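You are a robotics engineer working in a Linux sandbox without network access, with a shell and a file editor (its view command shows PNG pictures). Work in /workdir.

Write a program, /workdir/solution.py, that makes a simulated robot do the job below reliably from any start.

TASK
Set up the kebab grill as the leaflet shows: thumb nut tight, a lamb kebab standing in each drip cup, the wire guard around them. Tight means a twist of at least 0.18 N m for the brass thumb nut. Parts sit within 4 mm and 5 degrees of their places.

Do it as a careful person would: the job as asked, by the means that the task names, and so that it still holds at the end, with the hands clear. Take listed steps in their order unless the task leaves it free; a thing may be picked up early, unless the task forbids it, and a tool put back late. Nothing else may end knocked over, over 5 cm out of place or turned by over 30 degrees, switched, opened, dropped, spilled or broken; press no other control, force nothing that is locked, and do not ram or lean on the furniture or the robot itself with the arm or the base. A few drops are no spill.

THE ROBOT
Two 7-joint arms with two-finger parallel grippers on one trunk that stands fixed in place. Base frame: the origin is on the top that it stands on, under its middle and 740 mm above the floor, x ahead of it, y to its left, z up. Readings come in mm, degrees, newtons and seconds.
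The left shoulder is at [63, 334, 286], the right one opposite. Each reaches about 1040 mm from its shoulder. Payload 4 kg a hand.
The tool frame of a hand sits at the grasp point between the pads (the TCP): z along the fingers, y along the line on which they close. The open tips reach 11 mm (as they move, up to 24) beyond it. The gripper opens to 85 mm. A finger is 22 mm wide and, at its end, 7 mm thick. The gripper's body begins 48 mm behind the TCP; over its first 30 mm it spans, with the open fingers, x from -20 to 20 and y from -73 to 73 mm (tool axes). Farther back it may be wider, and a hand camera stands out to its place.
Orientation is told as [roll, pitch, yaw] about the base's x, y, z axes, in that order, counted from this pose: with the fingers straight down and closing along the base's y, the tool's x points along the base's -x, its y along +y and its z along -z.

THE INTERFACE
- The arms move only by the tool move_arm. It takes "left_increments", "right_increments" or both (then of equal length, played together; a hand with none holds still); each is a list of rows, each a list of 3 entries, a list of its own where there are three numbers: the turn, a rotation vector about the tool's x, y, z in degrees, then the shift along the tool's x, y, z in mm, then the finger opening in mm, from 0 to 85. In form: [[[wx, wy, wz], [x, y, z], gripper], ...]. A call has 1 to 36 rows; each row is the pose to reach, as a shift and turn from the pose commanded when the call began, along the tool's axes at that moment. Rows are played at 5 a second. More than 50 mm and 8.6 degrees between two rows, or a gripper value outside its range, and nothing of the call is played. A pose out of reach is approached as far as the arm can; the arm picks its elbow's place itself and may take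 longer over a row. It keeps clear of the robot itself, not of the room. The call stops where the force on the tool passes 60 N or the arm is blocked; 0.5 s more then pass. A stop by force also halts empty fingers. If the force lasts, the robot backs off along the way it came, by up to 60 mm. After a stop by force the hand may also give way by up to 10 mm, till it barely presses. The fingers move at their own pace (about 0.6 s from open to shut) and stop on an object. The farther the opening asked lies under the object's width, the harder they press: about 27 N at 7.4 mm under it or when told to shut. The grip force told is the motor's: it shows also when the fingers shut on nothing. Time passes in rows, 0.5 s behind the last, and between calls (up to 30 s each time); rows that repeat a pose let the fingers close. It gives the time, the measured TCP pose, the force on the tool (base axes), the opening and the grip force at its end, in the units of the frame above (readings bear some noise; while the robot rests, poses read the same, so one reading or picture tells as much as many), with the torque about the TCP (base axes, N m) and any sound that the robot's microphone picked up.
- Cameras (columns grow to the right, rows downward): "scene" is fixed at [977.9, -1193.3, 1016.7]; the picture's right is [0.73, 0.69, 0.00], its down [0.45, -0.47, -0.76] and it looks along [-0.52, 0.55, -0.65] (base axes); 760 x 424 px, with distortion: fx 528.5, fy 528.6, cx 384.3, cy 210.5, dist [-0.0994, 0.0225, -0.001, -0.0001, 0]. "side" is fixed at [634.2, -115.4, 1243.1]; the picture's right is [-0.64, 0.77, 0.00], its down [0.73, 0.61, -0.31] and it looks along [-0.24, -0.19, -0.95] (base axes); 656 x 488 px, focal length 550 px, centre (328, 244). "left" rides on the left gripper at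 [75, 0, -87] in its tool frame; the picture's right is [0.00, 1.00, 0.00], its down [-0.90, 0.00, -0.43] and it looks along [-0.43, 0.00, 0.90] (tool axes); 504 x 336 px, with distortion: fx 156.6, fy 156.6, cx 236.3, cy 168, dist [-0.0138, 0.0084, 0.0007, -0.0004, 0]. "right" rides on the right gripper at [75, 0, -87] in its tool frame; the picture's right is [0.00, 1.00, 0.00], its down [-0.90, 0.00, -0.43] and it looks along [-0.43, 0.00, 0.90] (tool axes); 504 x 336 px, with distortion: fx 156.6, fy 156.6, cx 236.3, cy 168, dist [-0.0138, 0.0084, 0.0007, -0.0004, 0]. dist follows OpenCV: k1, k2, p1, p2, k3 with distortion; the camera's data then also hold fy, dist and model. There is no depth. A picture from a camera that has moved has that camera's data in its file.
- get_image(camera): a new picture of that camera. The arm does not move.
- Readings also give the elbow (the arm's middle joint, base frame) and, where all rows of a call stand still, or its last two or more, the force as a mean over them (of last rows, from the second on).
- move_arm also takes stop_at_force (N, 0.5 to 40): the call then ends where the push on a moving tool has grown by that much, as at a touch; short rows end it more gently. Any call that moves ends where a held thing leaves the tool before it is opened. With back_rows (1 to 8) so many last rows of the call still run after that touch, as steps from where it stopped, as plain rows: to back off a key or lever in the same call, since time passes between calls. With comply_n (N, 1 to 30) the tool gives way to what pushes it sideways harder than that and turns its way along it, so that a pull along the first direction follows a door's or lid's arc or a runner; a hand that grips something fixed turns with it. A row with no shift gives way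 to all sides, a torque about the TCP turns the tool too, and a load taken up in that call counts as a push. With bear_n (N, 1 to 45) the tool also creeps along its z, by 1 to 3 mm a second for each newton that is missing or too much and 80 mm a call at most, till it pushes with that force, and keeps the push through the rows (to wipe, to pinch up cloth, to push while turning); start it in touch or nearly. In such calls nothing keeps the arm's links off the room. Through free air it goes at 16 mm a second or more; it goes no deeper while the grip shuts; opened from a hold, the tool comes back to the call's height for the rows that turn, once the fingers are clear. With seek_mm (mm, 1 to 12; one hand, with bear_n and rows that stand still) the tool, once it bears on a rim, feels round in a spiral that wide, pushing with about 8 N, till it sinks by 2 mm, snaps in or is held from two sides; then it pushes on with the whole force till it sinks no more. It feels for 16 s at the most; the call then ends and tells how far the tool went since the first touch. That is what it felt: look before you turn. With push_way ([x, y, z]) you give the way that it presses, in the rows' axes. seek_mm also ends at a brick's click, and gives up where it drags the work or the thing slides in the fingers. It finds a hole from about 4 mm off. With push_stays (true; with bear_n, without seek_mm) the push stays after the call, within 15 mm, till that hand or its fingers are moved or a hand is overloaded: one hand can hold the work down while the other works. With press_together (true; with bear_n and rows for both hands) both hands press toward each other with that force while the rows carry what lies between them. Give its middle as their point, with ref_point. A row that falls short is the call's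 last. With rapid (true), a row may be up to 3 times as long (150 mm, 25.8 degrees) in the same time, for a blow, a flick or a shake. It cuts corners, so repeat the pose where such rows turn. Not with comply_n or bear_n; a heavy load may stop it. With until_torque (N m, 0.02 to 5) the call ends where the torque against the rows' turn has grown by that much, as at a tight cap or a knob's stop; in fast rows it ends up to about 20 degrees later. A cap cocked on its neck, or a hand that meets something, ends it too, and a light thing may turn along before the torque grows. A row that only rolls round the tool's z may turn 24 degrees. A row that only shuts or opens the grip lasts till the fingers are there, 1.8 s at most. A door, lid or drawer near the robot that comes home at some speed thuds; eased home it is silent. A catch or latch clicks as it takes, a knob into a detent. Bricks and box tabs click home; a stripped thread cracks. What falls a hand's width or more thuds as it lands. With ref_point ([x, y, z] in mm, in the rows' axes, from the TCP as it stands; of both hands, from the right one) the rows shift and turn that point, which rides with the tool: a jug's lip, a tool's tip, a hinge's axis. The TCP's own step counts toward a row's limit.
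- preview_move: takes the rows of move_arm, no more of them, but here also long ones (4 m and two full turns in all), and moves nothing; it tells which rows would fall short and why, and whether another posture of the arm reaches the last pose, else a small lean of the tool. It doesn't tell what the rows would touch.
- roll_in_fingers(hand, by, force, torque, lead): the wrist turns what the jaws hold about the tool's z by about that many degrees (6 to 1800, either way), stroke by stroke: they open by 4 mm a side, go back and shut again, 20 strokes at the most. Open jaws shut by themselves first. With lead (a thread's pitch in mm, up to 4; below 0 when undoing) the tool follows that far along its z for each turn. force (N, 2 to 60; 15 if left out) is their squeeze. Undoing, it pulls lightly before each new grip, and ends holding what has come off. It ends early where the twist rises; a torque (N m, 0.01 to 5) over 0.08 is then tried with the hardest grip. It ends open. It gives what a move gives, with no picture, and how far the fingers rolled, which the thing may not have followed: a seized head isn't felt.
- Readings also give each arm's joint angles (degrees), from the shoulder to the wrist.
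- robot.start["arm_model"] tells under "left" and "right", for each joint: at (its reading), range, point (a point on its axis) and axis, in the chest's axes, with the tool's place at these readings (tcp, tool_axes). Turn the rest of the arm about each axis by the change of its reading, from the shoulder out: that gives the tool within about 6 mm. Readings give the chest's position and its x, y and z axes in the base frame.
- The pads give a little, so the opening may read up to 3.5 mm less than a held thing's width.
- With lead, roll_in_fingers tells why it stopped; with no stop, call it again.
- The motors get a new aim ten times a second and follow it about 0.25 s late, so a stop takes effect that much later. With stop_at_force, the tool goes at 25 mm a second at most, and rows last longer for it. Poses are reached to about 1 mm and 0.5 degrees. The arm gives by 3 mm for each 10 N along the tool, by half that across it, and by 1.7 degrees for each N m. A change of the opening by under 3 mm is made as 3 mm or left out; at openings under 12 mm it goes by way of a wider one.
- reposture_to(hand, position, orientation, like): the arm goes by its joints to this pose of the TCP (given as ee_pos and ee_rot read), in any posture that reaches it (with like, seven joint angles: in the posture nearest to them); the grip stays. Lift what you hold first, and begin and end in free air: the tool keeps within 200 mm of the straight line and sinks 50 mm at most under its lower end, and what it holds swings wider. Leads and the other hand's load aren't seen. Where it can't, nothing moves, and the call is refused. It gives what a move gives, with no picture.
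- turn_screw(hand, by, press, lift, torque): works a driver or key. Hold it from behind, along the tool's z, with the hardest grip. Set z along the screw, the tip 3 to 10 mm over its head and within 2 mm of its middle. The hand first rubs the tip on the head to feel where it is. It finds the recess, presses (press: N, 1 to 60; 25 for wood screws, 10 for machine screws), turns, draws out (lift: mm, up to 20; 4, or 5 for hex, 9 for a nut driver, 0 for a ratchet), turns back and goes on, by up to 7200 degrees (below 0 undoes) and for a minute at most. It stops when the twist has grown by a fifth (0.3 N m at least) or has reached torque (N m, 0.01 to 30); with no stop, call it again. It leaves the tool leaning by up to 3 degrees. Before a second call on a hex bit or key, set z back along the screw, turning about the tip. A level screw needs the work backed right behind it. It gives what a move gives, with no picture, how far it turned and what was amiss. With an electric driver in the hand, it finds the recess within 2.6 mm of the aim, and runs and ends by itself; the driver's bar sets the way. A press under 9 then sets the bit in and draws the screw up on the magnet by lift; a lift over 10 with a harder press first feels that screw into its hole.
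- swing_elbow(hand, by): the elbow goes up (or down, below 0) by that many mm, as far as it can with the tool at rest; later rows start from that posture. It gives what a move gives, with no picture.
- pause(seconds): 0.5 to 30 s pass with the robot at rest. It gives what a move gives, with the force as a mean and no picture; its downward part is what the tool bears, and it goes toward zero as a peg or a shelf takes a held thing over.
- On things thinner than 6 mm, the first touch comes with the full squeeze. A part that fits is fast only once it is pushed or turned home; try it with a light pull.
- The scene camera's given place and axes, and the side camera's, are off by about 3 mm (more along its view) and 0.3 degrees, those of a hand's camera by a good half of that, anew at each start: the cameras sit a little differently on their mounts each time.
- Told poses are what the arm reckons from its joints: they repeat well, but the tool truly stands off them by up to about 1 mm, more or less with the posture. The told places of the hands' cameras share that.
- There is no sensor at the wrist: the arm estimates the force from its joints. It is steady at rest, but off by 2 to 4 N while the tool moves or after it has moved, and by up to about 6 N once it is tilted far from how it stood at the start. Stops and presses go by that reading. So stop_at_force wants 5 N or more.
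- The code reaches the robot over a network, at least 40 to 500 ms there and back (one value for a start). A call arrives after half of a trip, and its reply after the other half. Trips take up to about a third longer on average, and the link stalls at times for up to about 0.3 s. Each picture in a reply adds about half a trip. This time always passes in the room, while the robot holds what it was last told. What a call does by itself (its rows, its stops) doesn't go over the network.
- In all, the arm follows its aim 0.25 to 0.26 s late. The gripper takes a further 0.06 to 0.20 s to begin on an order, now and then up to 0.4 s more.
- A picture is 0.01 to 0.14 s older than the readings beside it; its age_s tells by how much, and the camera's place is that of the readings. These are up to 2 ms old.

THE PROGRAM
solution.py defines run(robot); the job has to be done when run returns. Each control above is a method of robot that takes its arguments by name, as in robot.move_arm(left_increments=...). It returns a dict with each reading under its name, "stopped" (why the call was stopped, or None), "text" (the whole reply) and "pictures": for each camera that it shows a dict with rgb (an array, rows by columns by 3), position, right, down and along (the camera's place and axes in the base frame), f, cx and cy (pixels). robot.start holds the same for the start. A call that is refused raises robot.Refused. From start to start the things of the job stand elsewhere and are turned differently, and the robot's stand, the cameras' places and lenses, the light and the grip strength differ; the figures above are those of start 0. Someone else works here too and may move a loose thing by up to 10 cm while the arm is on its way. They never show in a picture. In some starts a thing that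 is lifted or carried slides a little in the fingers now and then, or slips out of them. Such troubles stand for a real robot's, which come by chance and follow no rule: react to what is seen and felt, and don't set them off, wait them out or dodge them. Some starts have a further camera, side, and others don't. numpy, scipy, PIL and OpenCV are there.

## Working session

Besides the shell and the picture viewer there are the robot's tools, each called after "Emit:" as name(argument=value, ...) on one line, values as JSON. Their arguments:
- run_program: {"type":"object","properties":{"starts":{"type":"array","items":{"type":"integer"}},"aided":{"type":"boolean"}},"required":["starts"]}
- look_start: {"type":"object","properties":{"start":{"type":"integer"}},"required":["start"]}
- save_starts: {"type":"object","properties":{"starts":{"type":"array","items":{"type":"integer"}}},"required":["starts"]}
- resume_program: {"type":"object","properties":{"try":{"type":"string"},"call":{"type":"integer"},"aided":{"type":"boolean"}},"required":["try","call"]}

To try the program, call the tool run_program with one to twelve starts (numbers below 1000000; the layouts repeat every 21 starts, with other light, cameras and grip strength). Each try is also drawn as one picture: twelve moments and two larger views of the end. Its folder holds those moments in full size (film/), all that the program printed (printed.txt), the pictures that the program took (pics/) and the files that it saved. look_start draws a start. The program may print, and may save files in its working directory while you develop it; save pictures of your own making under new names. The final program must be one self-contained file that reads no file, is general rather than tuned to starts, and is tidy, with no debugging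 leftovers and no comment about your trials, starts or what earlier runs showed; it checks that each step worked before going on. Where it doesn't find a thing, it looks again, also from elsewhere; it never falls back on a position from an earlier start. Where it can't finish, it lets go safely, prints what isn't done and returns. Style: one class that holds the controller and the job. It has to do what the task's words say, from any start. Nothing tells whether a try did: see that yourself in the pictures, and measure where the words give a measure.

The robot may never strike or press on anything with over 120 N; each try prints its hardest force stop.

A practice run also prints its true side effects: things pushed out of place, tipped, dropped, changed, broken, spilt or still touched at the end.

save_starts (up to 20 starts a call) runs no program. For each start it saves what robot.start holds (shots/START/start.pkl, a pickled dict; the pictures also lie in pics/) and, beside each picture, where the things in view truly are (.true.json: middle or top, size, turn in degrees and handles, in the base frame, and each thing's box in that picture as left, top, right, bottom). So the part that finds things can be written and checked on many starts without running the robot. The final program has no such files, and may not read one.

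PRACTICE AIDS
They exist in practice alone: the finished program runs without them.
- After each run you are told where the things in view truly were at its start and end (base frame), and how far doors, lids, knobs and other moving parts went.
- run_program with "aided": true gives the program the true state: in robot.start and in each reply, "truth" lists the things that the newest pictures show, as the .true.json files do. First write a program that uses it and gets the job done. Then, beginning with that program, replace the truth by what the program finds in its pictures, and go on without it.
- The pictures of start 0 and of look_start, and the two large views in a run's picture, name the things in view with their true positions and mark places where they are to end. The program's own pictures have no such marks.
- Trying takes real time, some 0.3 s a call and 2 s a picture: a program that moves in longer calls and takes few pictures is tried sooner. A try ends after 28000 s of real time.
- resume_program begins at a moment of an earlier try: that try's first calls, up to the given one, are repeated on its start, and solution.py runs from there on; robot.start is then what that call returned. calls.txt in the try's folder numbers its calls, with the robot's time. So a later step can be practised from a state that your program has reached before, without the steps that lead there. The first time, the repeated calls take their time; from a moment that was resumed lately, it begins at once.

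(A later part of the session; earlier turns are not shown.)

```bash
cd /workdir && cat dev/src/4_find.py dev/src/5_parts.py
```

```text
    # ---------------------------------------------------------------- finding the grill

    @classmethod
    def hue(cls, view, name):
        """How much each pixel looks like the named stuff."""
        if not hasattr(view, name):
            red, green, blue = np.moveaxis(cls.blur(view.rgb, .6), -1, 0)
            if name == 'orange':
                value = np.clip((red - blue) / (red + 12) - .45, 0, .3) / .3 * (green > .25 * red) * (green < .68 * red)
            elif name == 'brass':
                value = np.minimum((red + green) / 2 - blue, 2 * (green - blue)) / (green + 40)
            elif name == 'seat':
                shine = green - .3 * red - .4 * blue
                value = np.tanh((shine - cls.blur(shine, 2.5)) / (.3 * cls.blur(green, 4.) + 5))
            elif name == 'meat':
                value = np.clip((red - green) / (red + 12) - .35, 0, .2) / .2 * (green < 1.15 * blue + 4)
            elif name == 'pale':
                value = np.tanh(2 * np.log((red + green + 20) / (np.median(red + green) + 20)) - 8 * np.maximum(blue / (red + 5) - .85, 0))
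            elif name == 'black':
                value = np.clip((1.15 * np.median(red) - red) / (.5 * np.median(red)), 0, 1)
            elif name == 'warmth':
                value = (red - blue) / (red + blue + 20)
            else:
                value = np.log(red + green + blue + 30)
            setattr(view, name, value.astype(np.float32))
        return getattr(view, name)

    def spot_grill(self, views):
        """The likeliest place of the base, an orange rim round a dark plate, and how well it shows."""
        grid = np.stack(np.meshgrid(np.arange(0., 900., 10.), np.arange(-1100., 1100., 10.), [0.]), -1).reshape(-1, 1, 3)
        around = self.flat(np.arange(0., 360., 15.))
        total = np.zeros(len(grid))
        for view in views:
            orange = self.blur(self.hue(view, 'orange'), 1.)
            rim, plate, outside = (self.sample(orange, self.project(view, grid + radius * around + z * UP)).mean(axis=1)
                                   for radius, z in ((102., 36.), (42., PLATE_Z), (150., 20.)))
            total += np.maximum(rim - plate - outside, 0)
        return grid[total.argmax(), 0], total.max()

    def seat_score(self, view, seats):
        """How well a brass ring shows at each of the given seats."""
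        rings = seats[..., None, :] + SEAT_RADIUS * self.flat(np.arange(0., 360., 12.)) + SEAT_Z * UP
        return self.sample(self.hue(view, 'seat') * self.in_sight(view), self.project(view, rings)).mean(axis=-1)

    def fit_seats(self, views, spread):
        """The middle of the ring of seats and the bearing of one of them, near where they are taken to be."""
        def score(trials):
            seats = self.seats(np.c_[trials[:, :2], 0 * trials[:, 0]], trials[:, 2])
            total = sum(self.seat_score(view, seats[:, ~self.filled]).sum(axis=1) for view in views if not self.filled.all())
            for cups in np.swapaxes(self.frame(seats[:, self.filled] + PLATE_Z * UP), 0, 1):
                total = total + sum(self.match(view, 'cup', cups, 1.) for view in views) / 2
            return total / len(views)

        best, top = self.climb(score, [*self.grill[:2], self.front], spread, count=120 if spread[0] < 5 else 600)
        return np.array([*best[:2], 0.]), best[2], top

    def seen_seats(self, view, seats):
        """Each seat where the picture has it, and how well it shows."""
        fits = [self.climb(lambda trials: self.seat_score(view, np.c_[trials, 0 * trials[:, 0]]), seat[:2], [1., 1.], 7, 48)
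                for seat in seats]
        return np.array([[*best, 0.] for best, _ in fits]), np.array([top for _, top in fits])

    def calibrate(self, hand, views):
        """Find how the hand's camera sits on its mount from pictures of the seats, the wrist turned between them."""
        marks = []
        for view in views:
            seats, shows = self.seen_seats(view, self.seats(*self.fit_seats([view], [2., 2., 1.5])[:2]))
            good = shows > .7 * np.median(shows)
            marks.append((view, good, self.project(view, seats[good] + SEAT_Z * UP)))

        def misfit(guess):
            mount = self.frame(guess[:3], self.turn(guess[3:6]))
            seats = self.seats(self.grill + [*guess[6:8], 0.], self.front + guess[8]) + SEAT_Z * UP
            errors = [self.lens(view, self.apply(np.linalg.inv(view.told @ mount), seats[good])) - pixels
                      for view, good, pixels in marks]
            return np.concatenate([np.vstack(errors).ravel() / .3, guess[:3] / 1.5, guess[3:6] / .15])

        result = optimize.least_squares(misfit, np.zeros(9), loss='soft_l1')
        best = result.x
        self.mount[hand] = self.frame(best[:3], self.turn(best[3:6]))
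        self.grill, self.front = self.grill + [*best[6:8], 0.], self.front + best[8]

    # ---------------------------------------------------------------- finding the round parts

    def edges(self, view, soft=0.):
        """For each pixel the direction of the edge there, as its doubled angle, scaled by its clarity."""
        if not hasattr(view, 'edges'):
            logs = np.log(self.blur(view.rgb, .7) + 15)
            layers = 2.5 * logs - 1.5 * logs.mean(axis=-1, keepdims=True)
            x, y = cv2.Scharr(layers, -1, 1, 0) / 32, cv2.Scharr(layers, -1, 0, 1) / 32
            xx, yy, xy = (x * x).sum(-1), (y * y).sum(-1), (x * y).sum(-1)
            scale = self.in_sight(view) / (1.5 * self.blur(xx + yy, 2.) + .4 * (xx + yy) + .003)
            view.edges = {0.: np.dstack([(yy - xx) * scale, -2 * xy * scale])}
        if soft not in view.edges:
            view.edges[soft] = self.blur(view.edges[0.], soft) * (1 + soft / 2)
        return view.edges[soft]

    def along(self, view, pixels, tangents, soft):
        """How well edges of the picture run through the pixels in the given directions."""
        field, (x, y) = self.sample(self.edges(view, soft), pixels), np.moveaxis(tangents, -1, 0)
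        return (field[..., 0] * (x * x - y * y) + field[..., 1] * 2 * x * y) / (x * x + y * y + 1e-6)

    def match(self, view, kind, poses, soft=0.):
        """How well a part of this kind shows at each of the poses, from 0 to about 1."""
        marks = MARKS[kind]
        local = (np.linalg.inv(view.pose) @ poses).astype(np.float32)
        eye = np.linalg.inv(local)[:, :3, 3]

        def seen(points):
            return self.lens(view, self.apply(local, points.astype(np.float32)))

        total = np.zeros(len(poses))
        for radius, height, weight in marks.rims:
            around = self.flat(np.linspace(0., 360., int(12 + radius), endpoint=False))
            pixels = seen(radius * around + height * UP)
            values = self.along(view, pixels, np.roll(pixels, 1, axis=1) - np.roll(pixels, -1, axis=1), soft)
            if weight < 0:
                values *= 2 * (eye @ around.T > radius)
            total += abs(weight) * values.mean(axis=1)
        if marks.hole:
            height, inner, outer, weight = marks.hole
            around = self.flat(np.arange(0., 360., 45.))
            hole, wall = (self.sample(self.hue(view, 'light'), seen(radius * around + height * UP)) for radius in (inner, outer))
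            shown = self.sample(self.in_sight(view), seen(outer * around + height * UP)).min(axis=1)
            total += weight * shown * np.tanh((wall - hole) / .3).mean(axis=1)
        if marks.sides:
            radius, low, high, weight = marks.sides
            graze = np.degrees(np.arccos(np.minimum(radius / np.hypot(eye[:, 0], eye[:, 1]), 1.)))
            for side in (-1, 1):
                pixels = seen(radius * self.flat(self.bearing(eye) + side * graze)[:, None]
                              + np.linspace(low, high, 16)[:, None] * UP)
                total += weight / 2 * self.along(view, pixels, np.gradient(pixels, axis=1), soft).mean(axis=1) * (graze > 0)
        return total

    def nudged(self, pose, pivot, changes):
        """The pose shifted by changes[:3] and turned by changes[3:] about the point `pivot` up its axis."""
        centre = pose[:3, 3] + pivot * pose[:3, 2]
        axes = self.turn(changes[..., 3:]) @ pose[:3, :3]
        return self.frame(centre + changes[..., :3] - pivot * axes[..., 2], axes)

    def fit(self, views, kind, pose, freedoms, soft=0., rounds=12, count=100):
        """The best match near `pose`; the rows of `freedoms` are the likely shifts and turns."""
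        freedoms, pivot = np.array(freedoms, float), MARKS[kind].rims[0][1]

        def score(trials):
            poses = self.nudged(pose, pivot, trials @ freedoms)
            return sum(self.match(view, kind, poses, soft) for view in views) / len(views) - .004 * (trials ** 2).sum(axis=1)

        best, top = self.climb(score, np.zeros(len(freedoms)), np.ones(len(freedoms)), rounds, count)
        return self.nudged(pose, pivot, best @ freedoms), top

    def refit(self, views, kind, pose, shift=3., lean=16.):
        """Fit a loose part, first roughly and then finely. Returns its pose and how well it shows."""
        freedoms = np.diag([shift, shift, shift, lean, lean, 0.])[:5]
        pose, _ = self.fit(views, kind, pose, freedoms, 1.2, 9, 120)
        return self.fit(views, kind, pose, freedoms / 2.5, 0., 9, 80)

    def sights(self, view, points):
        """How much a picture counts for each point: nothing where it's hidden, more where it's near."""
        shown = self.sample(self.in_sight(view), self.project(view, points)) > .9
        return shown * (300 / np.linalg.norm(points - view.pose[:3, 3], axis=-1)) ** 3

    def witnesses(self, views, point, most=4):
        """The pictures that show the surroundings of a point best."""
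        points = point + 20 * self.flat(np.arange(0., 360., 90.))
        weights = np.array([self.sights(view, points).min() for view in views])
        return [views[index] for index in np.argsort(-weights)[:most] if weights[index] > 0]

    def mapped(self, views, grid, measure):
        """The mean over the pictures of `measure(view, points)` on a grid of points."""
        total, weight = np.zeros(grid.shape[:-1]), np.full(grid.shape[:-1], .3)
        for view in views:
            share = self.sights(view, grid)
            shown = share > .1
            if shown.any():
                total[shown] += share[shown] * measure(view, grid[shown])
                weight[shown] += share[shown]
        return (total / weight).astype(np.float32)

    def disc_map(self, views, grid, radius, stuff=None, sign=1.):
        """How much there seems to be a disc at each point, with more of `stuff` in it than around it."""
        around = radius * self.flat(np.linspace(0., 360., int(14 + radius / 6), endpoint=False))

        def measure(view, points):
            middle, rim = self.project(view, points[:, None]), self.project(view, points[:, None] + around)
            value = self.along(view, rim, np.roll(rim, 1, axis=1) - np.roll(rim, -1, axis=1), 1.2).mean(axis=1)
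            if stuff is None:
                return value
            inside, outside = (self.sample(self.hue(view, stuff), middle + share * (rim - middle)) for share in (.65, 1.35))
            return .6 * value + .4 * np.clip(sign * (inside - outside) / .15, -1, 1).mean(axis=1)

        return self.mapped(views, grid, measure)

    @staticmethod
    def peaks(scores, grid, least, most):
        scores = scores + np.linspace(0, 1e-6, scores.size).reshape(scores.shape)
        spots = np.argwhere((scores == ndimage.maximum_filter(scores, 11)) & (scores > least))
        return [grid[tuple(spot)] for spot in sorted(spots, key=lambda spot: -scores[tuple(spot)])[:most]]

    @staticmethod
    def grid(low, high):
        """Points on the top, 4 mm apart."""
        return np.stack(np.meshgrid(np.arange(low[0], high[0], 4.), np.arange(low[1], high[1], 4.), [0.]), -1)[:, :, 0]

    def mosaic(self, views, grid, stuff):
        return self.mapped(views, grid, lambda view, points: self.sample(self.hue(view, stuff), self.project(view, points)))

    def slabs(self, image, grid, half, most):
        """The likeliest rectangles that are brighter in the image than their border, as (x, y, yaw)."""
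        reach = np.full(2, 4 * (np.hypot(*half) // 4) + 24)
        offsets, yaws, scores = self.grid(-reach, reach + 1), np.arange(0., 180., 7.5), []
        for yaw in yaws:
            beyond = (abs(offsets @ self.spin(yaw))[..., :2] - half).max(axis=-1)
            inside, border = beyond < 0, (beyond > 2) & (beyond < 16)
            scores.append(cv2.filter2D(image, -1, inside / inside.sum() - border / border.sum()))
        return self.peaks(np.max(scores, axis=0), grid + yaws[np.argmax(scores, axis=0), None] * UP, .05, most)

    def find_board(self, views, grid):
        """The board that some of the parts lie on, or None."""
        image = self.mosaic(views, grid + BOARD_Z * UP, 'pale')
        outward = self.flat(np.arange(0., 360., 90.))[:, None]
        border = (outward + np.linspace(-.95, .95, 24)[:, None] * np.cross(UP, outward)) * [*BOARD_HALF, 0.]

        def score(trials):
            poses = self.frame(trials * [1, 1, 0], self.spin(trials[:, 2]))
            inside, outside = (self.sample(image, (self.apply(poses, points.reshape(-1, 3)) - grid[0, 0])[..., :2] / 4)
                               for points in (border - 3 * outward, border + 3 * outward))
            return np.tanh((inside - outside) / .5).mean(axis=1)

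        fits = [self.climb(score, guess, [6., 6., 3.], count=200) for guess in self.slabs(image, grid, BOARD_HALF, 3)]
        best, top = max(fits, key=lambda fit: fit[1], default=(None, 0.))
        return Item(middle=best * [1, 1, 0], yaw=best[2], score=top) if top > .2 else None

    def roughness(self, views, pose):
        """How uneven the face of a supposed cap looks."""
        points = np.vstack([radius * self.flat(np.arange(0., 360., 20.)) for radius in (8., 12., 16., 20.)])
        slopes = points + UP
        shades = [self.sample(self.hue(view, 'light'), self.project(view, self.apply(pose, points + 14 * UP))) for view in views]
        return np.median([np.std(shade - slopes @ np.linalg.lstsq(slopes, shade)[0]) for shade in shades])

    def identify(self, views, point, kinds=('cup', 'cap', 'ring')):
        """The part whose widest rim is at about `point`; it may lean on something."""
        views, found = self.witnesses(views, point), []
        for lean in ([0., 0., 0.], *(30 * self.flat(np.arange(0., 360., 90.)))) if views else ():
            for kind in kinds:
                pivot = MARKS[kind].rims[0][1]
                guess = self.nudged(self.frame(point - pivot * UP), pivot, np.r_[0., 0., 0., lean])
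                pose, score = self.refit(views, kind, guess, 4., 14.)
                if kind == 'cap':
                    score -= np.clip(3 * (self.roughness(views, pose) - .04), 0, .3)
                found.append(Item(kind=kind, pose=pose, score=score, placed=False))
            found.sort(key=lambda part: -part.score)
            if found[0].score > .66:
                break
            kinds = [part.kind for part in found[:1]]
        return found[0] if found else None

    def find_small(self, views, grid, known=()):
        """The cups, the cap, the ring and the nut, but for those at the known places."""
        found = []
        discs = np.maximum(*(self.disc_map(views, grid + height * UP, 23.5, 'warmth', -1.) for height in (14., 27.)))
        nuts = self.disc_map(views, grid + 21 * UP, 14.5, 'brass')
        for scores, most, kinds in ((discs, 12, ('cup', 'cap', 'ring')), (nuts, 4, ('nut',))):
            for point in self.peaks(scores, grid + 21 * UP, .45, most):
                if all(np.hypot(*(point - place)[:2]) > 20 for place in known) and np.hypot(*(point - self.grill)[:2]) > 115:
                    found.append(self.identify(views, point, kinds))
        return [part for part in found if part and part.score > .35]

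    def find_tube(self, views, grid):
        """The glass tube, standing or lying."""
        apart = np.linalg.norm(grid - self.grill, axis=-1) > 115
        tops = self.peaks(self.disc_map(views, grid + 135 * UP, 22.) * apart, grid + 135 * UP, .25, 3)
        guesses = [self.frame(top - 130 * UP) for top in tops]
        cool = cv2.morphologyEx(self.mosaic(views, grid + 27 * UP, 'warmth'), cv2.MORPH_BLACKHAT, np.ones((17, 17)))
        for x, y, yaw in self.slabs(np.tanh(cool / .1) * apart, grid, (65., 23.), 4):
            guesses.append(self.frame([x, y, 27.] - 65 * self.flat(yaw), self.turn(self.swing(UP, self.flat(yaw)))))
        found = []
        for guess in guesses:
            seen = self.witnesses(views, guess[:3, 3] + 100 * guess[:3, 2])
            if seen:
                pose, score = self.refit(seen, 'tube', guess, 4., 3.)
                found.append(Item(kind='tube', pose=pose, score=score, placed=False))
        return sorted((part for part in found if part.score > .35), key=lambda part: -part.score)[:1]

    def kebab_score(self, view, poses):
        """How much there seems to be meat under a dark handle at each pose."""
        meat, handle = (self.project(view, self.apply(poses, np.linspace(*span)[:, None] * UP))
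                        for span in ((50., 135., 10), (148., 176., 5)))
        return (self.sample(self.hue(view, 'meat'), meat).mean(axis=-1) * self.sample(self.hue(view, 'black'), handle).mean(axis=-1)) ** .5

    def find_kebabs(self, views, grid):
        """The kebabs that stand in their rack."""
        scores = self.mapped(views, grid + 165 * UP, lambda view, points: self.kebab_score(view, self.frame(points - 165 * UP)))
        fits = [self.fit_handle(views, self.frame(point)) for point in self.peaks(scores, grid + BOARD_Z * UP, .15, SEATS + 2)
                if np.hypot(*(point - self.grill)[:2]) > 115]
        return [Item(kind='kebab', pose=pose, score=score, placed=False) for pose, score in fits if score > .55]

    def fit_handle(self, views, pose):
        """An upright kebab with its handle where the pictures have it, and how well that shows."""
        views = self.witnesses(views, pose[:3, 3] + 170 * UP)

        def score(trials):
            poses = self.shifted(pose, trials * [1, 1, 0])
            total = sum(self.match(view, 'kebab', poses, .7) + self.kebab_score(view, poses) for view in views)
            return total / max(len(views), 1) - .001 * (trials ** 2).sum(axis=1)

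        best, top = self.climb(score, np.zeros(3), [4., 4., 0.], 8, 100)
        return self.shifted(pose, best), top

    def fit_guard(self, views, pose, shift=4.):
        """The guard near `pose`, with x toward one of its two black tabs, and how well it shows."""
        pose, score = self.fit(views, 'guard', pose, np.diag([shift, shift, 1., 1., 1., 0.])[:5], 1.)
        poses = pose @ self.frame(axes=self.spin(np.arange(-90., 90.)))
        marks = np.array([(x, y, 145.) for y in (-20., -10., 0., 10., 20.) for x in (-112., -106., 106., 112.)])
        weights = np.repeat([-1.5, 1., 1., 1., -1.5], 4)
        dark = 0.
        for view in views:
            pixels = self.project(view, self.apply(poses, marks))
            cool = np.clip(1 - 8 * self.sample(self.hue(view, 'warmth'), pixels), 0, 1)
            shown = self.sample(self.in_sight(view), pixels).reshape(-1, 5, 4).min(axis=1)
            dark += (self.sample(self.hue(view, 'black'), pixels) * cool * np.tile(shown, 5)) @ weights
        return poses[ndimage.gaussian_filter1d(dark, 1.5, mode='wrap').argmax()], score

    def find_guard(self, views, grid):
        for point in self.peaks(self.disc_map(views, grid + 148 * UP, GUARD_RADIUS), grid, .3, 1):
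            pose, score = self.fit_guard(self.witnesses(views, point + 148 * UP), self.frame(point))
            if score > .35:
                return [Item(kind='guard', pose=pose, score=score, placed=False)]
        return []
```

```bash
cd /workdir && cat dev/src/6_scene.py; cat dev/trace.py dev/build.py
```

```text
    # ---------------------------------------------------------------- knowing the scene

    def find_grill(self, views):
        """Spot the base from afar, then find its seats from above."""
        for _ in range(3):
            self.grill = self.spot_grill(views)[0]
            self.area = self.area or (self.grill[0] - 150, self.grill[1] - 560, self.grill[1] + 560)
            above = self.look(self.grill + PLATE_Z * UP, 340.)
            if above:
                self.grill = self.spot_grill(views + above)[0]
                self.grill, front, shows = self.fit_seats(above, [15., 15., 15.])
                self.front = self.wrap(front, 360 / SEATS)
                if shows > 1.4:
                    return
            for hand in HANDS:
                self.rest(hand)
            views = [self.snap(camera) for camera in self.robot.start['pictures']]
            self.area = None
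        raise RuntimeError('the base of the grill was not found')

    def check_camera(self, hand):
        offset = (self.grill - self.shoulder[hand]) * [1, 1, 0]
        radius, azimuth = np.linalg.norm(offset), self.bearing(offset)
        spot = self.shoulder[hand] * [1, 1, 0] + np.clip(radius, 270, 580) * self.flat(azimuth) + 255 * UP
        views = [self.snap(hand) for spin in (-120, -40, 40, 120)
                 if radius < 760 and self.travel(hand, self.frame(spot, self.facing(azimuth + spin)))]
        if len(views) > 2:
            self.calibrate(hand, views)

    def survey(self, shift=0.):
        """Look over the top on both sides of the grill and note all loose parts."""
        views = []
        for index, y in enumerate((-490., -330., -170., 170., 330., 490.)[::1 if self.busy == 'right' else -1]):
            for x in (-70., 110.)[::(-1) ** index]:
                views += self.look(self.grill + [x, y + shift, 0.], 350., heading=2 * shift)
        grid = self.grid(self.grill + [-260, -660, 0], self.grill + [270, 660, 0])
        self.board = self.board or self.find_board(views, grid)
        tall = self.view_rack(self.find_kebabs(views, grid)) + self.find_guard(views, grid)
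        found = tall + self.find_small(views, grid, [part.pose[:3, 3] for part in tall]) + self.find_tube(views, grid)
        self.parts = [part for part in self.parts if part.placed]
        self.note(found)

    def view_rack(self, kebabs):
        """All the kebabs that stand with the given ones; they hide each other, so look from four sides."""
        if not kebabs:
            return []
        feet = np.array([part.pose[:3, 3] for part in sorted(kebabs, key=lambda part: -part.score)])
        feet = feet[np.linalg.norm(feet - feet[0], axis=1) < 200]
        middle = (feet.min(axis=0) + feet.max(axis=0)) / 2
        views = [view for side in ([-45, -75, 0], [45, -75, 0], [45, 75, 0], [-45, 75, 0]) for view in self.look(middle + side, 350.)]
        return self.find_kebabs(views, self.grid(middle - 170, middle + 170)) if views else kebabs

    def note(self, found):
        """Add parts to the scene, the clearest first, unless another one is there already."""
        for part in sorted(found, key=lambda part: -part.score):
            if all(np.linalg.norm(self.middle(part) - self.middle(other)) > 22 for other in self.parts):
                self.parts.append(part)
                x, y, _ = self.middle(part)
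                self.area = (min(self.area[0], x), min(self.area[1], y), max(self.area[2], y))

    def search(self, point):
        """Look round a point, and note anew what lies there."""
        point = point * [1, 1, 0]
        views = [view for heading, side in ((0., 45.), (90., -45.)) for view in self.look(point + [0, side, 0], 300., heading=heading)]
        grid = self.grid(point - 170, point + 170)
        found = self.find_small(views, grid) + self.find_kebabs(views, grid)
        found += self.find_tube(views, grid) if self.wanted('tube') else []
        found += self.find_guard(views, grid) if not self.loose('guard') else []
        self.parts = [part for part in self.parts if part.placed or part.kind in ('kebab', 'guard')
                      or np.hypot(*(self.middle(part) - point)[:2]) > 130
                      or any(self.match(view, part.kind, part.pose[None], 1.)[0] > .35 for view in views)]
        self.note(found)

    @staticmethod
    def middle(part):
        return part.pose[:3, 3] + SHAPES[part.kind][-1][2] / 2 * part.pose[:3, 2]

    def wanted(self, kind):
        """How many parts of a kind are still to be placed."""
        return (SEATS if kind in ('cup', 'kebab') else 1) - sum(part.placed and part.kind == kind for part in self.parts)

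    def loose(self, kind):
        parts = [part for part in self.parts if part.kind == kind and not part.placed]
        return sorted(parts, key=lambda part: -part.score)[:self.wanted(kind)]

    def forget(self, part):
        self.parts = [other for other in self.parts if other is not part]

    def examine(self, part, views):
        """Fit a part anew in close pictures. Returns whether they all show it."""
        kind = part.kind
        if kind == 'kebab' and part.pose[2, 2] > .5:
            part.pose, score = self.fit_handle(views, part.pose)
            return score > .6
        if kind == 'guard':
            part.pose, _ = self.fit_guard(views, part.pose, 3.)
        else:
            part.pose, _ = self.refit(views, kind, part.pose, 3., 2. if kind == 'tube' else 12.)
        if part.pose[2, 2] > .9:
            self.level(part, views)
        return min(self.shows([view], kind, part.pose) for view in views) > .3

    def shows(self, views, kind, pose):
        return sum(self.match(view, kind, pose[None], .7)[0] for view in views) / len(views)

    def level(self, part, views):
        """Take a part to stand flat, unless the pictures clearly have it leaning on something."""
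        pose = self.nudged(part.pose, MARKS[part.kind].rims[0][1], np.r_[0., 0., 0., self.swing(part.pose[:3, 2], UP)])
        radius = SHAPES[part.kind][0][0]
        floors = {float(self.floor(pose[:3, 3], grow)) for grow in (-radius - 2, radius + 8 * (part.kind == 'cap') + 2)}
        flats = [self.fit(views, part.kind, self.shifted(pose, (floor - pose[2, 3]) * UP), np.eye(6)[:2] * 2, 0., 8, 48)[0]
                 for floor in floors]
        flat = max(flats, key=lambda flat: self.shows(views, part.kind, flat))
        doubt = .3 if part.kind in ('tube', 'guard') else .12 if len(floors) == 1 else .06
        if self.shows(views, part.kind, flat) > self.shows(views, part.kind, part.pose) - doubt:
            part.pose = flat


# ======== development tracing ========
def _trace():
    import pickle, time, sys
    np.set_printoptions(precision=1, suppress=True, linewidth=220)
    K = KebabGrill
    count = [0]
    LOG = open("log.txt", "w")

    def say(s, *a):
        print(file=LOG, flush=True, *[f"[{s.now['time']:.0f}|{time.process_time():.0f}]", *a])

    def pp(p):
        return f"{p.kind}{p.pose[:3, 3]}/{np.degrees(np.arccos(np.clip(p.pose[2, 2], -1, 1))):.0f}"

    def wrap(name, after):
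        old = getattr(K, name)

        def new(s, *a, **k):
            pre = {id(x): (x.pose.copy(), getattr(x, 'hold', np.eye(4)).copy()) for x in a if isinstance(x, Item) and hasattr(x, 'kind')}
            try:
                r = old(s, *a, **k)
            except Exception as e:
                say(s, '!!', name, 'raised', repr(e)[:300])
                raise
            after(s, r, pre, *a, **k)
            return r
        setattr(K, name, new)

    def snap(s, camera):
        r = s.robot.get_image(camera=camera)
        count[0] += 1
        f, names = sys._getframe(1), []
        while f:
            if f.f_code.co_name not in ('new', '<listcomp>', 'look'):
                names.append(f.f_code.co_name)
                kind = f.f_locals.get('kind')
                if f.f_code.co_name == 'install':
                    names = names[:1] + [kind]
                    break
            f = f.f_back
        else:
            names = names[:1]
        state = {k: v for k, v in s.__dict__.items() if k not in ('robot', 'now')}
        now = {k: v for k, v in s.now.items() if k not in ('pictures', 'arm_model')}
        pickle.dump(dict(now, pictures=r['pictures'], truth=r.get('truth'), state=state), open(f"{count[0]:03d}_{'_'.join(names)}.pkl", 'wb'))
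        v = s.view_of(r['pictures'][camera], camera)
        v.n = count[0]
        return v
    K.snap = snap

    def scores(s, p, views):
        return np.array([100 * s.match(v, p.kind, p.pose[None], .7)[0] for v in views]).round()

    def held(s, h):
        L = s.now
        return f"op {L[h + '_opening']} F {L[h + '_force']} stop {(L['stopped'] or '')[:90]}"

    wrap('find_grill', lambda s, r, pre, *a: say(s, 'grill', s.grill, round(s.front, 1)))
    wrap('calibrate', lambda s, r, pre, h, v: say(s, 'cal', h, len(v), s.mount[h][:3, 3], s.grill, round(s.front, 1)))
    wrap('note', lambda s, r, pre, f: say(s, 'parts', s.board and (s.board.middle[:2], round(s.board.yaw)), ' '.join(f'{pp(p)}:{p.score:.2f}' for p in s.parts if not p.placed)))
    wrap('choose', lambda s, r, pre, k, g: say(s, '== choose', pp(r[0]), 'seat', g.seat, 'final' if r[1].final else f'RELAY {r[1].pose[:3, 3]}', r[2].hand, f'score {r[2].score:.1f} lean {np.degrees(np.arccos(min(1, -r[2].put[2, 2]))):.0f}'))
    wrap('examine', lambda s, r, pre, p, v: say(s, 'examine', [x.n for x in v], pp(p), 'moved', p.pose[:3, 3] - pre[id(p)][0][:3, 3], scores(s, p, v), '' if r else '!! MISSING'))
    wrap('take', lambda s, r, pre, p, g, pl: say(s, 'take', 'ok' if r else '!! FAILED', held(s, pl.hand)))
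    wrap('find_tip', lambda s, r, pre, h, p, t: say(s, 'tip', count[0], None if p.hole is None else p.hole - p.pose[:3, 3], 'foot moved', p.hold[:3, 3] - pre[id(p)][1][:3, 3]))
    wrap('refit_hold', lambda s, r, pre, p, v: say(s, 'hold', v.n, 'foot moved', p.hold[:3, 3] - pre[id(p)][1][:3, 3], 'turned', s.swing(pre[id(p)][1][:3, 2], p.hold[:3, 2]), round(100 * s.match(v, p.kind, (v.tool @ p.hold)[None], .7)[0])))
    wrap('target', lambda s, r, pre, k, g, v: say(s, 'target', r - g.pose[:3, 3], 'shows %.2f' % s.fit_seats([v], [2., 2., 1.])[2]))
    wrap('lower', lambda s, r, pre, h, g, z, st: (r or z < 0) and say(s, 'lower', 'height %.1f' % s.height(h, g), held(s, h)[:60], '' if s.height(h, g) < 3 else '!! HIGH'))
    wrap('feel_in', lambda s, r, pre, h: say(s, 'seek', [l for l in s.now['text'].split('\n') if 'first touch' in l], held(s, h)))
    wrap('seated', lambda s, r, pre, p, v: say(s, 'seated', v.n, pp(p), scores(s, p, [v]), '' if r else '!! NOT SEATED'))
    wrap('tighten', lambda s, r, pre, h, p: say(s, 'tight', s.now[h + '_ee_pos'], s.now['fingers rolled']))
    wrap('follow', lambda s, r, pre, h, g: r or say(s, '!! no way', h, s.aim[h][:3, 3], g[:3, 3]))
    for name in ('search', 'survey', 'recover', 'set_aside'):
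        wrap(name, lambda s, r, pre, *a, name=name: say(s, '--', name, count[0]))
    for name in ('put', 'lift', 'install'):
        wrap(name, lambda *a: None)
    wrap('run', lambda s, r, pre: say(s, 'END', ' '.join(f'{k}:{s.wanted(k)}' for k in PLACES)))


_trace()
import glob,sys
s=''.join(open(f).read() for f in sorted(glob.glob('/workdir/dev/src/*.py')))
open('/workdir/dev/grill.py','w').write(s)
open('/workdir/solution.py','w').write(s+('' if 'final' in sys.argv else open('/workdir/dev/trace.py').read()))
```

```bash
cd /workdir && cat dev/src/7_job.py; cat tmp/r.py tmp/ed.py
```

```text
    # ---------------------------------------------------------------- taking a part

    def goal(self, kind, seat=None):
        place = PLACES[kind]
        foot = self.grill if seat is None else self.seats(self.grill, self.front)[seat]
        return Item(pose=self.frame(foot + place.z * UP), drop=place.drop, entry=place.entry, seat=seat, final=True)

    def resting_places(self, part):
        """Free level spots among the parts, the nearest to `part` first."""
        back, right, _ = self.area
        spots = self.grid((back + 40, right + 40), self.grill + [170, 0, 0])[::10, ::10].reshape(-1, 3)
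        free = self.distance(spots[:, None] + 15 * UP, self.posts(HANDS[0], part)) > 50
        spots = spots[free & (self.floor(spots, 32.) == self.floor(spots, -32.))]
        spots[:, 2] = self.floor(spots)
        order = np.argsort(np.linalg.norm(spots - (part.pose[:3, 3] + self.grill) / 2, axis=1))
        return [Item(pose=self.frame(spot), drop=45., entry=2., seat=None, final=False) for spot in spots[order]]

    def choose(self, kind, goal):
        """A loose part, where to bring it next and how; by way of a resting place if no grip serves both ends."""
        options = []
        for part in self.loose(kind):
            ends = [part.pose]
            if kind == 'tube' and part.pose[2, 2] < .5:
                ends.append(part.pose @ self.frame(130 * UP, self.turn([180., 0., 0.])))
            for part.pose in ends:
                options.append((part, part.pose, goal, self.plan(part, goal)))
            if options[-1][-1] and options[-1][-1].score > 9:
                break
        for part, pose, _, _ in [] if any(option[-1] for option in options) else list(options):
            for spot in self.resting_places(part)[:24:2] if kind not in ('kebab', 'guard') else ():
                part.pose = spot.pose
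                onward = self.plan(part, goal)
                part.pose = pose
                options.append((part, pose, spot, onward and self.plan(part, spot)))
                if options[-1][-1]:
                    break
            if options[-1][-1]:
                break
        options = [option for option in options if option[-1]]
        if not options:
            raise RuntimeError(f'no hand gets a grip on a {kind}')
        part, part.pose, goal, plan = max(options, key=lambda option: option[-1].score)
        return part, goal, plan

    def holds(self, hand, kind):
        return abs(self.now[hand + '_opening'] - GRIPS[kind].width - .5) < 3.5

    def take(self, part, goal, plan):
        """Look closely, grip and lift. Returns the plan that was followed, or None if the part wasn't there."""
        kind, hand = part.kind, plan.hand
        height = SHAPES[kind][-1][2]
        top = self.middle(part) + max(part.pose[2, 2] * height / 2, 10.) * UP
        views = self.look(top, 170. + (50 if kind == 'guard' or part.pose[2, 2] < .5 else 0), (hand,), self.bearing(plan.pick[:3, 0]))
        planned = part.pose
        if views and not self.examine(part, views):
            return None
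        if np.abs(self.apply(part.pose - planned, self.part_points(kind))).max() > 4:
            plan, planned = self.plan(part, goal, (hand,)), part.pose
        self.opening[hand] = self.gap[hand] = GRIPS[kind].gap
        if plan is None or not self.travel(hand, self.shifted(plan.pick, 65 * UP)):
            raise RuntimeError(f'there is no clear way to the {kind}')
        views.append(self.snap(hand))
        if not self.examine(part, views):
            return None
        pick = part.pose @ np.linalg.inv(planned) @ plan.pick
        away = UP - pick[2, 1] * pick[:3, 1]
        near = self.shifted(pick, 28 * away)
        self.move(hand, near, 12., stop_at_force=9)
        self.settle(hand, near)
        self.move(hand, self.shifted(self.aim[hand], -28 * away), 4., stop_at_force=8)
        if np.linalg.norm(self.pose(hand)[:3, 3] - pick[:3, 3]) < 4:
            self.fingers(hand, 0.)
            if self.holds(hand, kind):
                self.lift(hand, part)
                return plan
            self.fingers(hand, GRIPS[kind].gap)
        self.move(hand, self.shifted(self.aim[hand], 65 * away), 20.)
        return None

    def lift(self, hand, part):
        """Note how the part sits between the pads, and raise it."""
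        tool = self.pose(hand)
        hold = np.linalg.inv(tool) @ part.pose
        if part.kind != 'guard':
            axis = hold[:3, 2] * [1, 0, 1] / np.hypot(hold[0, 2], hold[2, 2])
            hold = self.nudged(hold, GRIPS[part.kind].low, np.r_[0., 0., 0., self.swing(hold[:3, 2], axis)])
            hold[1, 3] = 0.
        part.hold, self.load[hand] = hold, part
        self.move(hand, self.shifted(self.aim[hand], 75 * UP), 15.)
        if not self.holds(hand, part.kind):
            raise RuntimeError(f'the {part.kind} slipped out')
        if part.kind == 'kebab' and part.pose[2, 2] > .5:
            self.find_tip(hand, part, tool)

    def find_tip(self, hand, part, tool):
        """A kebab leans in its rack; the hole that it has left tells where its tip is in the grip."""
        view = self.snap(hand)
        offsets = np.stack(np.meshgrid(np.arange(-11., 11.1, .5), np.arange(-11., 11.1, .5), [0.]), -1).reshape(-1, 3)
        spots = part.pose[:3, 3] * [1, 1, 0] + RACK_Z * UP + offsets[np.linalg.norm(offsets, axis=1) < 11]
        around = self.flat(np.arange(0., 360., 45.))
        hole, rim = (self.sample(self.hue(view, 'light'), self.project(view, spots[:, None] + radius * around)) for radius in (.7, 6.))
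        depth = np.quantile(rim, .25, axis=1) - hole.mean(axis=1)
        part.hole = spots[depth.argmax()] if depth.max() > .15 else None
        if part.hole is not None:
            top = part.pose[:3, 3] + 180 * UP
            axis = np.linalg.solve(tool[:3, :3], top - part.hole) * [1, 0, 1]
            part.hold = self.nudged(part.hold, 180., np.r_[0., 0., 0., self.swing(part.hold[:3, 2], axis / np.linalg.norm(axis))])

    # ---------------------------------------------------------------- placing a part

    def plumb(self, tool, hold, foot):
        """The tool pose near `tool` that has the held part upright with its foot at `foot`."""
        axes = (tool @ hold)[:3, :3]
        return self.frame(foot, self.turn(self.swing(axes[:, 2], UP)) @ axes) @ np.linalg.inv(hold)

    def refit_hold(self, part, view):
        """See how the part sits in the fingers now: as it was gripped, or slid."""
        if part.kind == 'kebab':
            return
        side = view.tool[:3, 1]
        ahead, none = np.cross(side, UP), np.zeros(3)
        still = [np.r_[1.5 * ahead, none], np.r_[.6 * side, none]]
        if part.kind == 'guard':
            still += [np.r_[2 * side, none], np.r_[2 * UP, none], np.r_[none, 2 * ahead], np.r_[none, 2 * side]]
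        slid = still + [np.r_[3 * ahead, none], np.r_[3 * UP, none], np.r_[none, 7 * side]]
        pose = view.tool @ part.hold
        near, score = self.fit([view], part.kind, pose, still, 0., 9, 64)
        far, better = self.fit([view], part.kind, self.fit([view], part.kind, pose, slid, 1.2)[0], np.array(slid) / 3)
        part.hold = np.linalg.inv(view.tool) @ (far if better > score + .08 else near)

    def target(self, kind, goal, view):
        """Where the picture has the foot of a part's place."""
        if not goal.final:
            return goal.pose[:3, 3]
        grill, front, shows = self.fit_seats([view], [2., 2., 1.])
        if shows < .6:
            raise RuntimeError('the grill is not where it was')
        if goal.seat is None:
            return grill + goal.pose[2, 3] * UP
        foot = self.seats(grill, front)[goal.seat]
        if kind == 'cup':
            return self.seen_seats(view, [foot])[0][0] + goal.pose[2, 3] * UP
        cup, _ = self.fit([view], 'cup', self.frame(foot + PLATE_Z * UP), np.eye(6)[:2] * 1.5, 0., 7, 48)
        return cup[:3, 3] * [1, 1, 0] + goal.pose[2, 3] * UP

    def height(self, hand, goal):
        """How far the foot of the held part is over its place."""
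        return (self.pose(hand) @ self.load[hand].hold)[2, 3] - goal.pose[2, 3]

    def lower(self, hand, goal, height, step):
        """Let the held part down to `height` over its place, or till it bears. Returns whether it does."""
        stopped = self.move(hand, self.shifted(self.aim[hand], (height - self.height(hand, goal)) * UP), step, stop_at_force=7)
        if not self.holds(hand, self.load[hand].kind):
            raise RuntimeError(f'the {self.load[hand].kind} slipped out')
        return bool(stopped)

    def feel_in(self, hand):
        """Feel round for the hole or the rim under the held part."""
        self.play(hand, np.array([self.aim[hand]] * 3), bear_n=8, seek_mm=4, push_way=(-self.aim[hand][2, :3]).tolist())
        self.aim[hand] = self.pose(hand)

    def insert(self, hand, part, goal):
        """Aim the held part by a picture and let it down. Returns whether it went all the way."""
        for attempt in range(3):
            view = self.snap(hand)
            self.refit_hold(part, view)
            pose = self.plumb(self.aim[hand], part.hold, self.target(part.kind, goal, view))
            self.move(hand, self.shifted(pose, self.height(hand, goal) * UP), 10.)
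            self.settle(hand, self.shifted(pose, self.height(hand, goal) * UP), 1.)
            if not self.lower(hand, goal, goal.entry + 7, 10.):
                self.settle(hand, self.shifted(pose, (goal.entry + 7) * UP))
                self.lower(hand, goal, -8., 2.5 if part.kind == 'ring' else 1.4)
            if part.kind == 'nut' and goal.final or attempt and part.kind != 'kebab' and self.height(hand, goal) > 3:
                self.feel_in(hand)
                self.lower(hand, goal, -8., 1.4)
            if self.height(hand, goal) < 3:
                return True
            self.move(hand, self.shifted(self.aim[hand], 18 * UP), 10.)
        return False

    def release(self, hand, part):
        part.pose = self.pose(hand) @ part.hold
        self.fingers(hand, GRIPS[part.kind].width + 12)
        self.load[hand] = None

    def put(self, part, goal, plan):
        """Bring the held part to its goal, let go and see that it's there."""
        hand = plan.hand
        if not self.travel(hand, self.plumb(plan.put, part.hold, goal.pose[:3, 3] + goal.drop * UP)):
            raise RuntimeError(f'there is no clear way for the {part.kind}')
        if not self.insert(hand, part, goal):
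            raise RuntimeError(f'the {part.kind} does not go into its place')
        self.release(hand, part)
        if part.kind == 'nut' and goal.final:
            self.tighten(hand, part)
        self.move(hand, self.shifted(self.aim[hand], (goal.drop if part.kind == 'ring' else 60.) * UP), 20.)
        part.placed = goal.final and self.seated(part, self.snap(hand))

    def seated(self, part, view):
        """Whether the picture shows the part where it was let go."""
        if part.kind == 'kebab':
            handle, score = self.fit_handle([view], part.pose)
            lean = self.swing(UP, (handle[:3, 3] - part.pose[:3, 3]) / 180 + UP)
            part.pose = self.nudged(part.pose, 0., np.r_[0., 0., 0., lean])
            return score > .4
        _, score = self.fit([view], part.kind, part.pose, np.eye(6)[:3], .7, 6, 48)
        return score > .25

    def tighten(self, hand, nut):
        """Run the nut down its stud, then turn it till it takes the twist."""
        self.fingers(hand, GRIPS['nut'].gap)
        poses = self.around(self.frame(nut.pose[:3, 3]), self.grip_frame('nut', 0., 1.))
        pose = poses[np.argmax(poses[:, :3, 1] @ self.aim[hand][:3, 1])]
        self.move(hand, pose, 5.)
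        self.settle(hand, pose)
        rolled = 0.
        for _ in range(5):
            self.now = self.robot.roll_in_fingers(hand=hand, by=1080, force=15, torque=NUT_TORQUE, lead=1)
            self.aim[hand] = self.pose(hand)
            self.opening[hand] = self.gap[hand] = self.now[hand + '_opening']
            rolled += self.now['fingers rolled']
            if 'twist' in (self.now['stopped'] or '') and self.now['fingers rolled'] < 45:
                nut.pose[2, 3] = NUT_Z
                return
        raise RuntimeError('the nut does not get tight')

    # ---------------------------------------------------------------- the job

    def recover(self):
        """After a mishap: set down what a hand still holds, or look for what it has lost."""
        for hand in HANDS:
            part = self.load[hand]
            if part and not self.holds(hand, part.kind):
                point = (self.pose(hand) @ part.hold)[:3, 3]
                self.load[hand] = None
                self.forget(part)
                self.fingers(hand, GRIPS[part.kind].gap)
                self.move(hand, self.shifted(self.aim[hand], 40 * UP), 20.)
                self.search(point)
            elif part:
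                self.set_aside(hand, part)

    def set_aside(self, hand, part):
        """Put the held part down on a free spot."""
        self.move(hand, self.shifted(self.aim[hand], 40 * UP), 20.)
        for spot in self.resting_places(part):
            score, pose = self.best_put(hand, part, spot, self.around(spot.pose, np.linalg.inv(part.hold)))
            if score > 0 and self.travel(hand, self.shifted(pose, spot.drop * UP)):
                self.lower(hand, spot, -8., 2.)
                break
        self.release(hand, part)
        self.move(hand, self.shifted(self.aim[hand], 60 * UP), 20.)

    def install(self, kind, seat=None):
        """Bring one part of a kind to its place, whatever it takes."""
        trouble, wanted = 'it was not found', self.wanted(kind)
        for attempt in range(8):
            try:
                if not self.loose(kind):
                    self.survey(40. * (attempt % 3 - 1))
                    continue
                part, goal, plan = self.choose(kind, self.goal(kind, seat))
                plan = self.take(part, goal, plan)
                if plan:
                    self.put(part, goal, plan)
                if self.wanted(kind) < wanted:
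                    return
                if goal.final or not plan:
                    self.forget(part)
                    self.search(self.middle(part))
            except (RuntimeError, self.robot.Refused) as error:
                if str(error) == str(trouble) and not any(self.load.values()):
                    break
                trouble = error
                self.recover()
        raise RuntimeError(f'the {kind} is not in its place: {trouble}')

    def prepare(self):
        """Get the arms ready and learn where everything is, keeping over the tallest part meanwhile."""
        views = [self.view_of(picture, camera) for camera, picture in self.robot.start['pictures'].items()]
        self.fixtures = [(0., 0., 3000., -1., 195.)]
        for hand in HANDS:
            self.unwind(hand)
        self.find_grill(views)
        for hand in HANDS[::1 if self.busy == 'left' else -1]:
            self.check_camera(hand)
        self.survey()
        self.fixtures = [(*part.pose[:2, 3], 45., -1., RACK_Z) for part in self.loose('kebab')]

    def run(self):
        try:
            self.prepare()
            for kind in ('ring', 'tube', 'cap', 'nut'):
                self.install(kind)
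            seats = self.seats(self.grill, self.front)
            order = np.argsort(np.min([np.linalg.norm(seats - spot, axis=1) for spot in self.shoulder.values()], axis=0))
            for seat in order:
                self.install('cup', seat)
                self.filled[seat] = True
            for seat in order:
                self.install('kebab', seat)
            self.install('guard')
        except (RuntimeError, self.robot.Refused) as error:
            print('Not done:', ', '.join(f'{self.wanted(kind)} {kind}' for kind in PLACES if self.wanted(kind)), f'({error})')
        for hand in HANDS:
            self.rest(hand)


def run(robot):
    KebabGrill(robot).run()
import sys,pickle,glob,json,time,copy
sys.path.insert(0,'/workdir/dev')
from grill import *
import grill
np.set_printoptions(precision=1,suppress=True,linewidth=220)
KIND={'ceramic ring':'ring','glass tube':'tube','tube cap':'cap','drip cup':'cup','lamb kebab':'kebab'}
def rundir(r): return glob.glob(f'/workdir/runs/{r}*')[0] if not r.startswith('/') else r
def path(r,n): return glob.glob(f'{rundir(r)}/{n:03d}_*.pkl')[0]
def load(f):
    """state and view as at that picture"""
    d=pickle.load(open(f,'rb')); A=KebabGrill.__new__(KebabGrill); A.__dict__.update(d['state']); A.now=d
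    c,p=list(d['pictures'].items())[0]; v=A.view_of(p,c); v.truth=d.get('truth'); v.file=f
    return A,v
def L(r,n): return load(path(r,n))
def crop(A,v,c,half=32,sc=4):
    u=A.project(v,np.array(c,float))
    im=cv2.getRectSubPix(np.ascontiguousarray(v.rgb),(2*half+1,2*half+1),tuple(map(float,u)))
    return cv2.resize(im,None,fx=sc,fy=sc,interpolation=cv2.INTER_CUBIC).clip(0,255).astype(np.uint8)
def draw(A,v,kind,pose,half=32,sc=4,marks=True):
    c=pose[:3,3]+pose[:3,2]*SHAPES[kind][-1][2]/2; im=crop(A,v,c,half,sc); u=A.project(v,c); m=MARKS[kind]
    for r,z in [(r,z) for r,z,w in m.rims]*marks:
        px=(A.project(v,A.apply(pose,r*A.flat(np.arange(0,360,20.))+z*UP))-u+half+.5)*sc-.5
        for p in px: cv2.circle(im,tuple(np.round(p).astype(int).tolist()),1,(0,255,0),-1)
    return im
def sheet(ims,cols,out='/workdir/tmp/a.png',labels=None):
    h=max(i.shape[0] for i in ims); w=max(i.shape[1] for i in ims); W=np.zeros((h*-(-len(ims)//cols),w*cols,3),np.uint8)
    for k,i in enumerate(ims):
        y,x=k//cols*h,k%cols*w; W[y:y+i.shape[0],x:x+i.shape[1]]=i
        if labels: cv2.putText(W,str(labels[k]),(x+3,y+14),0,.45,(255,255,0),1)
    cv2.imwrite(out,W[...,::-1])
def tilt(P): return np.degrees(np.arccos(np.clip(P[2,2],-1,1)))
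def sub(f,a,b):
    f='/workdir/dev/src/'+f if '/' not in f else f
    s=open(f).read(); assert s.count(a)==1,(f,a,s.count(a)); open(f,'w').write(s.replace(a,b))
def put(f,name,text):
    """replace method `name` (with decorators) by text"""
    import re
    f='/workdir/dev/src/'+f; s=open(f).read()
    m=re.search(r'(    @\w+\n)?    def '+name+r'\(.*?(?=\n\n    (?:def |@|# -)|\n\n\ndef |\n*\Z)',s,re.S); assert m,name
    rest=s[m.end():]
    s=s[:m.start()]+text.strip('\n')+rest if text.strip() else s[:m.start()]+rest.lstrip('\n')
    open(f,'w').write(s if s.endswith('\n') else s+'\n')
```

```bash
cd /workdir && ls; ls runs | tail -20; ls runs/023_start12 | head -100; cat tmp/t30.py; du -sh runs; df -h . | tail -1
```

```text
dev
pics
runs
shots
solution.py
start0
tmp
019_start0
019_start12
020_start12
021_start11
021_start13
021_start16
021_start2
021_start3
021_start4
021_start5
021_start6
021_start8
021_start9
022_start1
023_start0
023_start1
023_start12
023_start2
023_start3
023_start5
001_find_grill.pkl
002_check_camera.pkl
003_check_camera.pkl
004_check_camera.pkl
005_check_camera.pkl
006_survey.pkl
007_survey.pkl
008_survey.pkl
009_survey.pkl
010_survey.pkl
011_survey.pkl
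012_survey.pkl
013_survey.pkl
014_survey.pkl
015_survey.pkl
016_survey.pkl
017_survey.pkl
018_view_rack.pkl
019_view_rack.pkl
020_view_rack.pkl
021_view_rack.pkl
022_take_ring.pkl
023_take_ring.pkl
024_insert_ring.pkl
025_put_ring.pkl
026_take_tube.pkl
027_take_tube.pkl
028_insert_tube.pkl
029_take_tube.pkl
030_take_tube.pkl
031_insert_tube.pkl
032_insert_tube.pkl
033_put_tube.pkl
034_take_cap.pkl
035_take_cap.pkl
036_insert_cap.pkl
037_insert_cap.pkl
038_put_cap.pkl
039_take_nut.pkl
040_take_nut.pkl
041_search_nut.pkl
042_search_nut.pkl
043_take_nut.pkl
044_take_nut.pkl
045_insert_nut.pkl
046_put_nut.pkl
047_take_cup.pkl
048_take_cup.pkl
049_insert_cup.pkl
050_put_cup.pkl
051_take_cup.pkl
052_take_cup.pkl
053_insert_cup.pkl
054_insert_cup.pkl
055_put_cup.pkl
056_take_cup.pkl
057_take_cup.pkl
058_insert_cup.pkl
059_put_cup.pkl
060_take_cup.pkl
061_take_cup.pkl
062_insert_cup.pkl
063_put_cup.pkl
064_take_cup.pkl
065_take_cup.pkl
066_insert_cup.pkl
067_insert_cup.pkl
068_put_cup.pkl
069_take_cup.pkl
070_take_cup.pkl
071_search_cup.pkl
072_search_cup.pkl
073_take_cup.pkl
074_take_cup.pkl
075_search_cup.pkl
076_search_cup.pkl
077_take_cup.pkl
078_take_cup.pkl
079_insert_cup.pkl
080_put_cup.pkl
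081_take_cup.pkl
082_take_cup.pkl
083_insert_cup.pkl
084_insert_cup.pkl
085_put_cup.pkl
086_take_kebab.pkl
087_search_kebab.pkl
088_search_kebab.pkl
089_take_kebab.pkl
090_search_kebab.pkl
091_search_kebab.pkl
092_take_kebab.pkl
093_search_kebab.pkl
094_search_kebab.pkl
095_take_kebab.pkl
096_search_kebab.pkl
097_search_kebab.pkl
098_take_kebab.pkl
099_search_kebab.pkl
100_search_kebab.pkl
from r import *
rows=[]
for run in sys.argv[1:]:
  for d in sorted(glob.glob(f'/workdir/runs/{run}_start*')):
    last=0
    for f in sorted(glob.glob(d+'/*_insert_*.pkl')):
        n=int(f.split('/')[-1][:3]); first=n!=last+1; last=n
        if not first: continue
        A,v=load(f); p=A.load[v.camera]
        if p.kind in('nut','guard','kebab'): continue
        H=SHAPES[p.kind][-1][2]; pre=v.tool@p.hold
        T=[t for t in v.truth if KIND.get(t['name'])==p.kind and np.linalg.norm(t['centre']-(pre[:3,3]+pre[:3,2]*H/2))<15]
        B=[t for t in v.truth if 'base' in t['name']]
        if not T or not B: continue
        A.refit_hold(p,v); post=v.tool@p.hold
        g,fr,sh=A.fit_seats([v],[2.,2.,1.]); ge=g-np.array(B[0]['centre'])*[1,1,0]
        side=v.tool[:3,1]; R=np.array([np.cross(side,UP),side,UP]); R[0]*=np.sign(R[0]@v.tool[:3,0])
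        e=lambda P:R@(P[:3,3]+P[:3,2]*H/2-T[0]['centre'])
        lean=np.degrees(np.arcsin(v.tool[2,0]))
        print(d[-7:],n,p.kind,v.camera[0],'lean %3.0f'%-lean,'pre',e(pre),'post',e(post),'grill',R@ge,'tilt',T[0]['tilt'],'%.0f'%tilt(post),'op',A.now[v.camera+'_opening'],'sc %.2f'%A.shows([v],p.kind,post))
952M	runs
/dev/vda        252G  2.4G   79G   3% /
```

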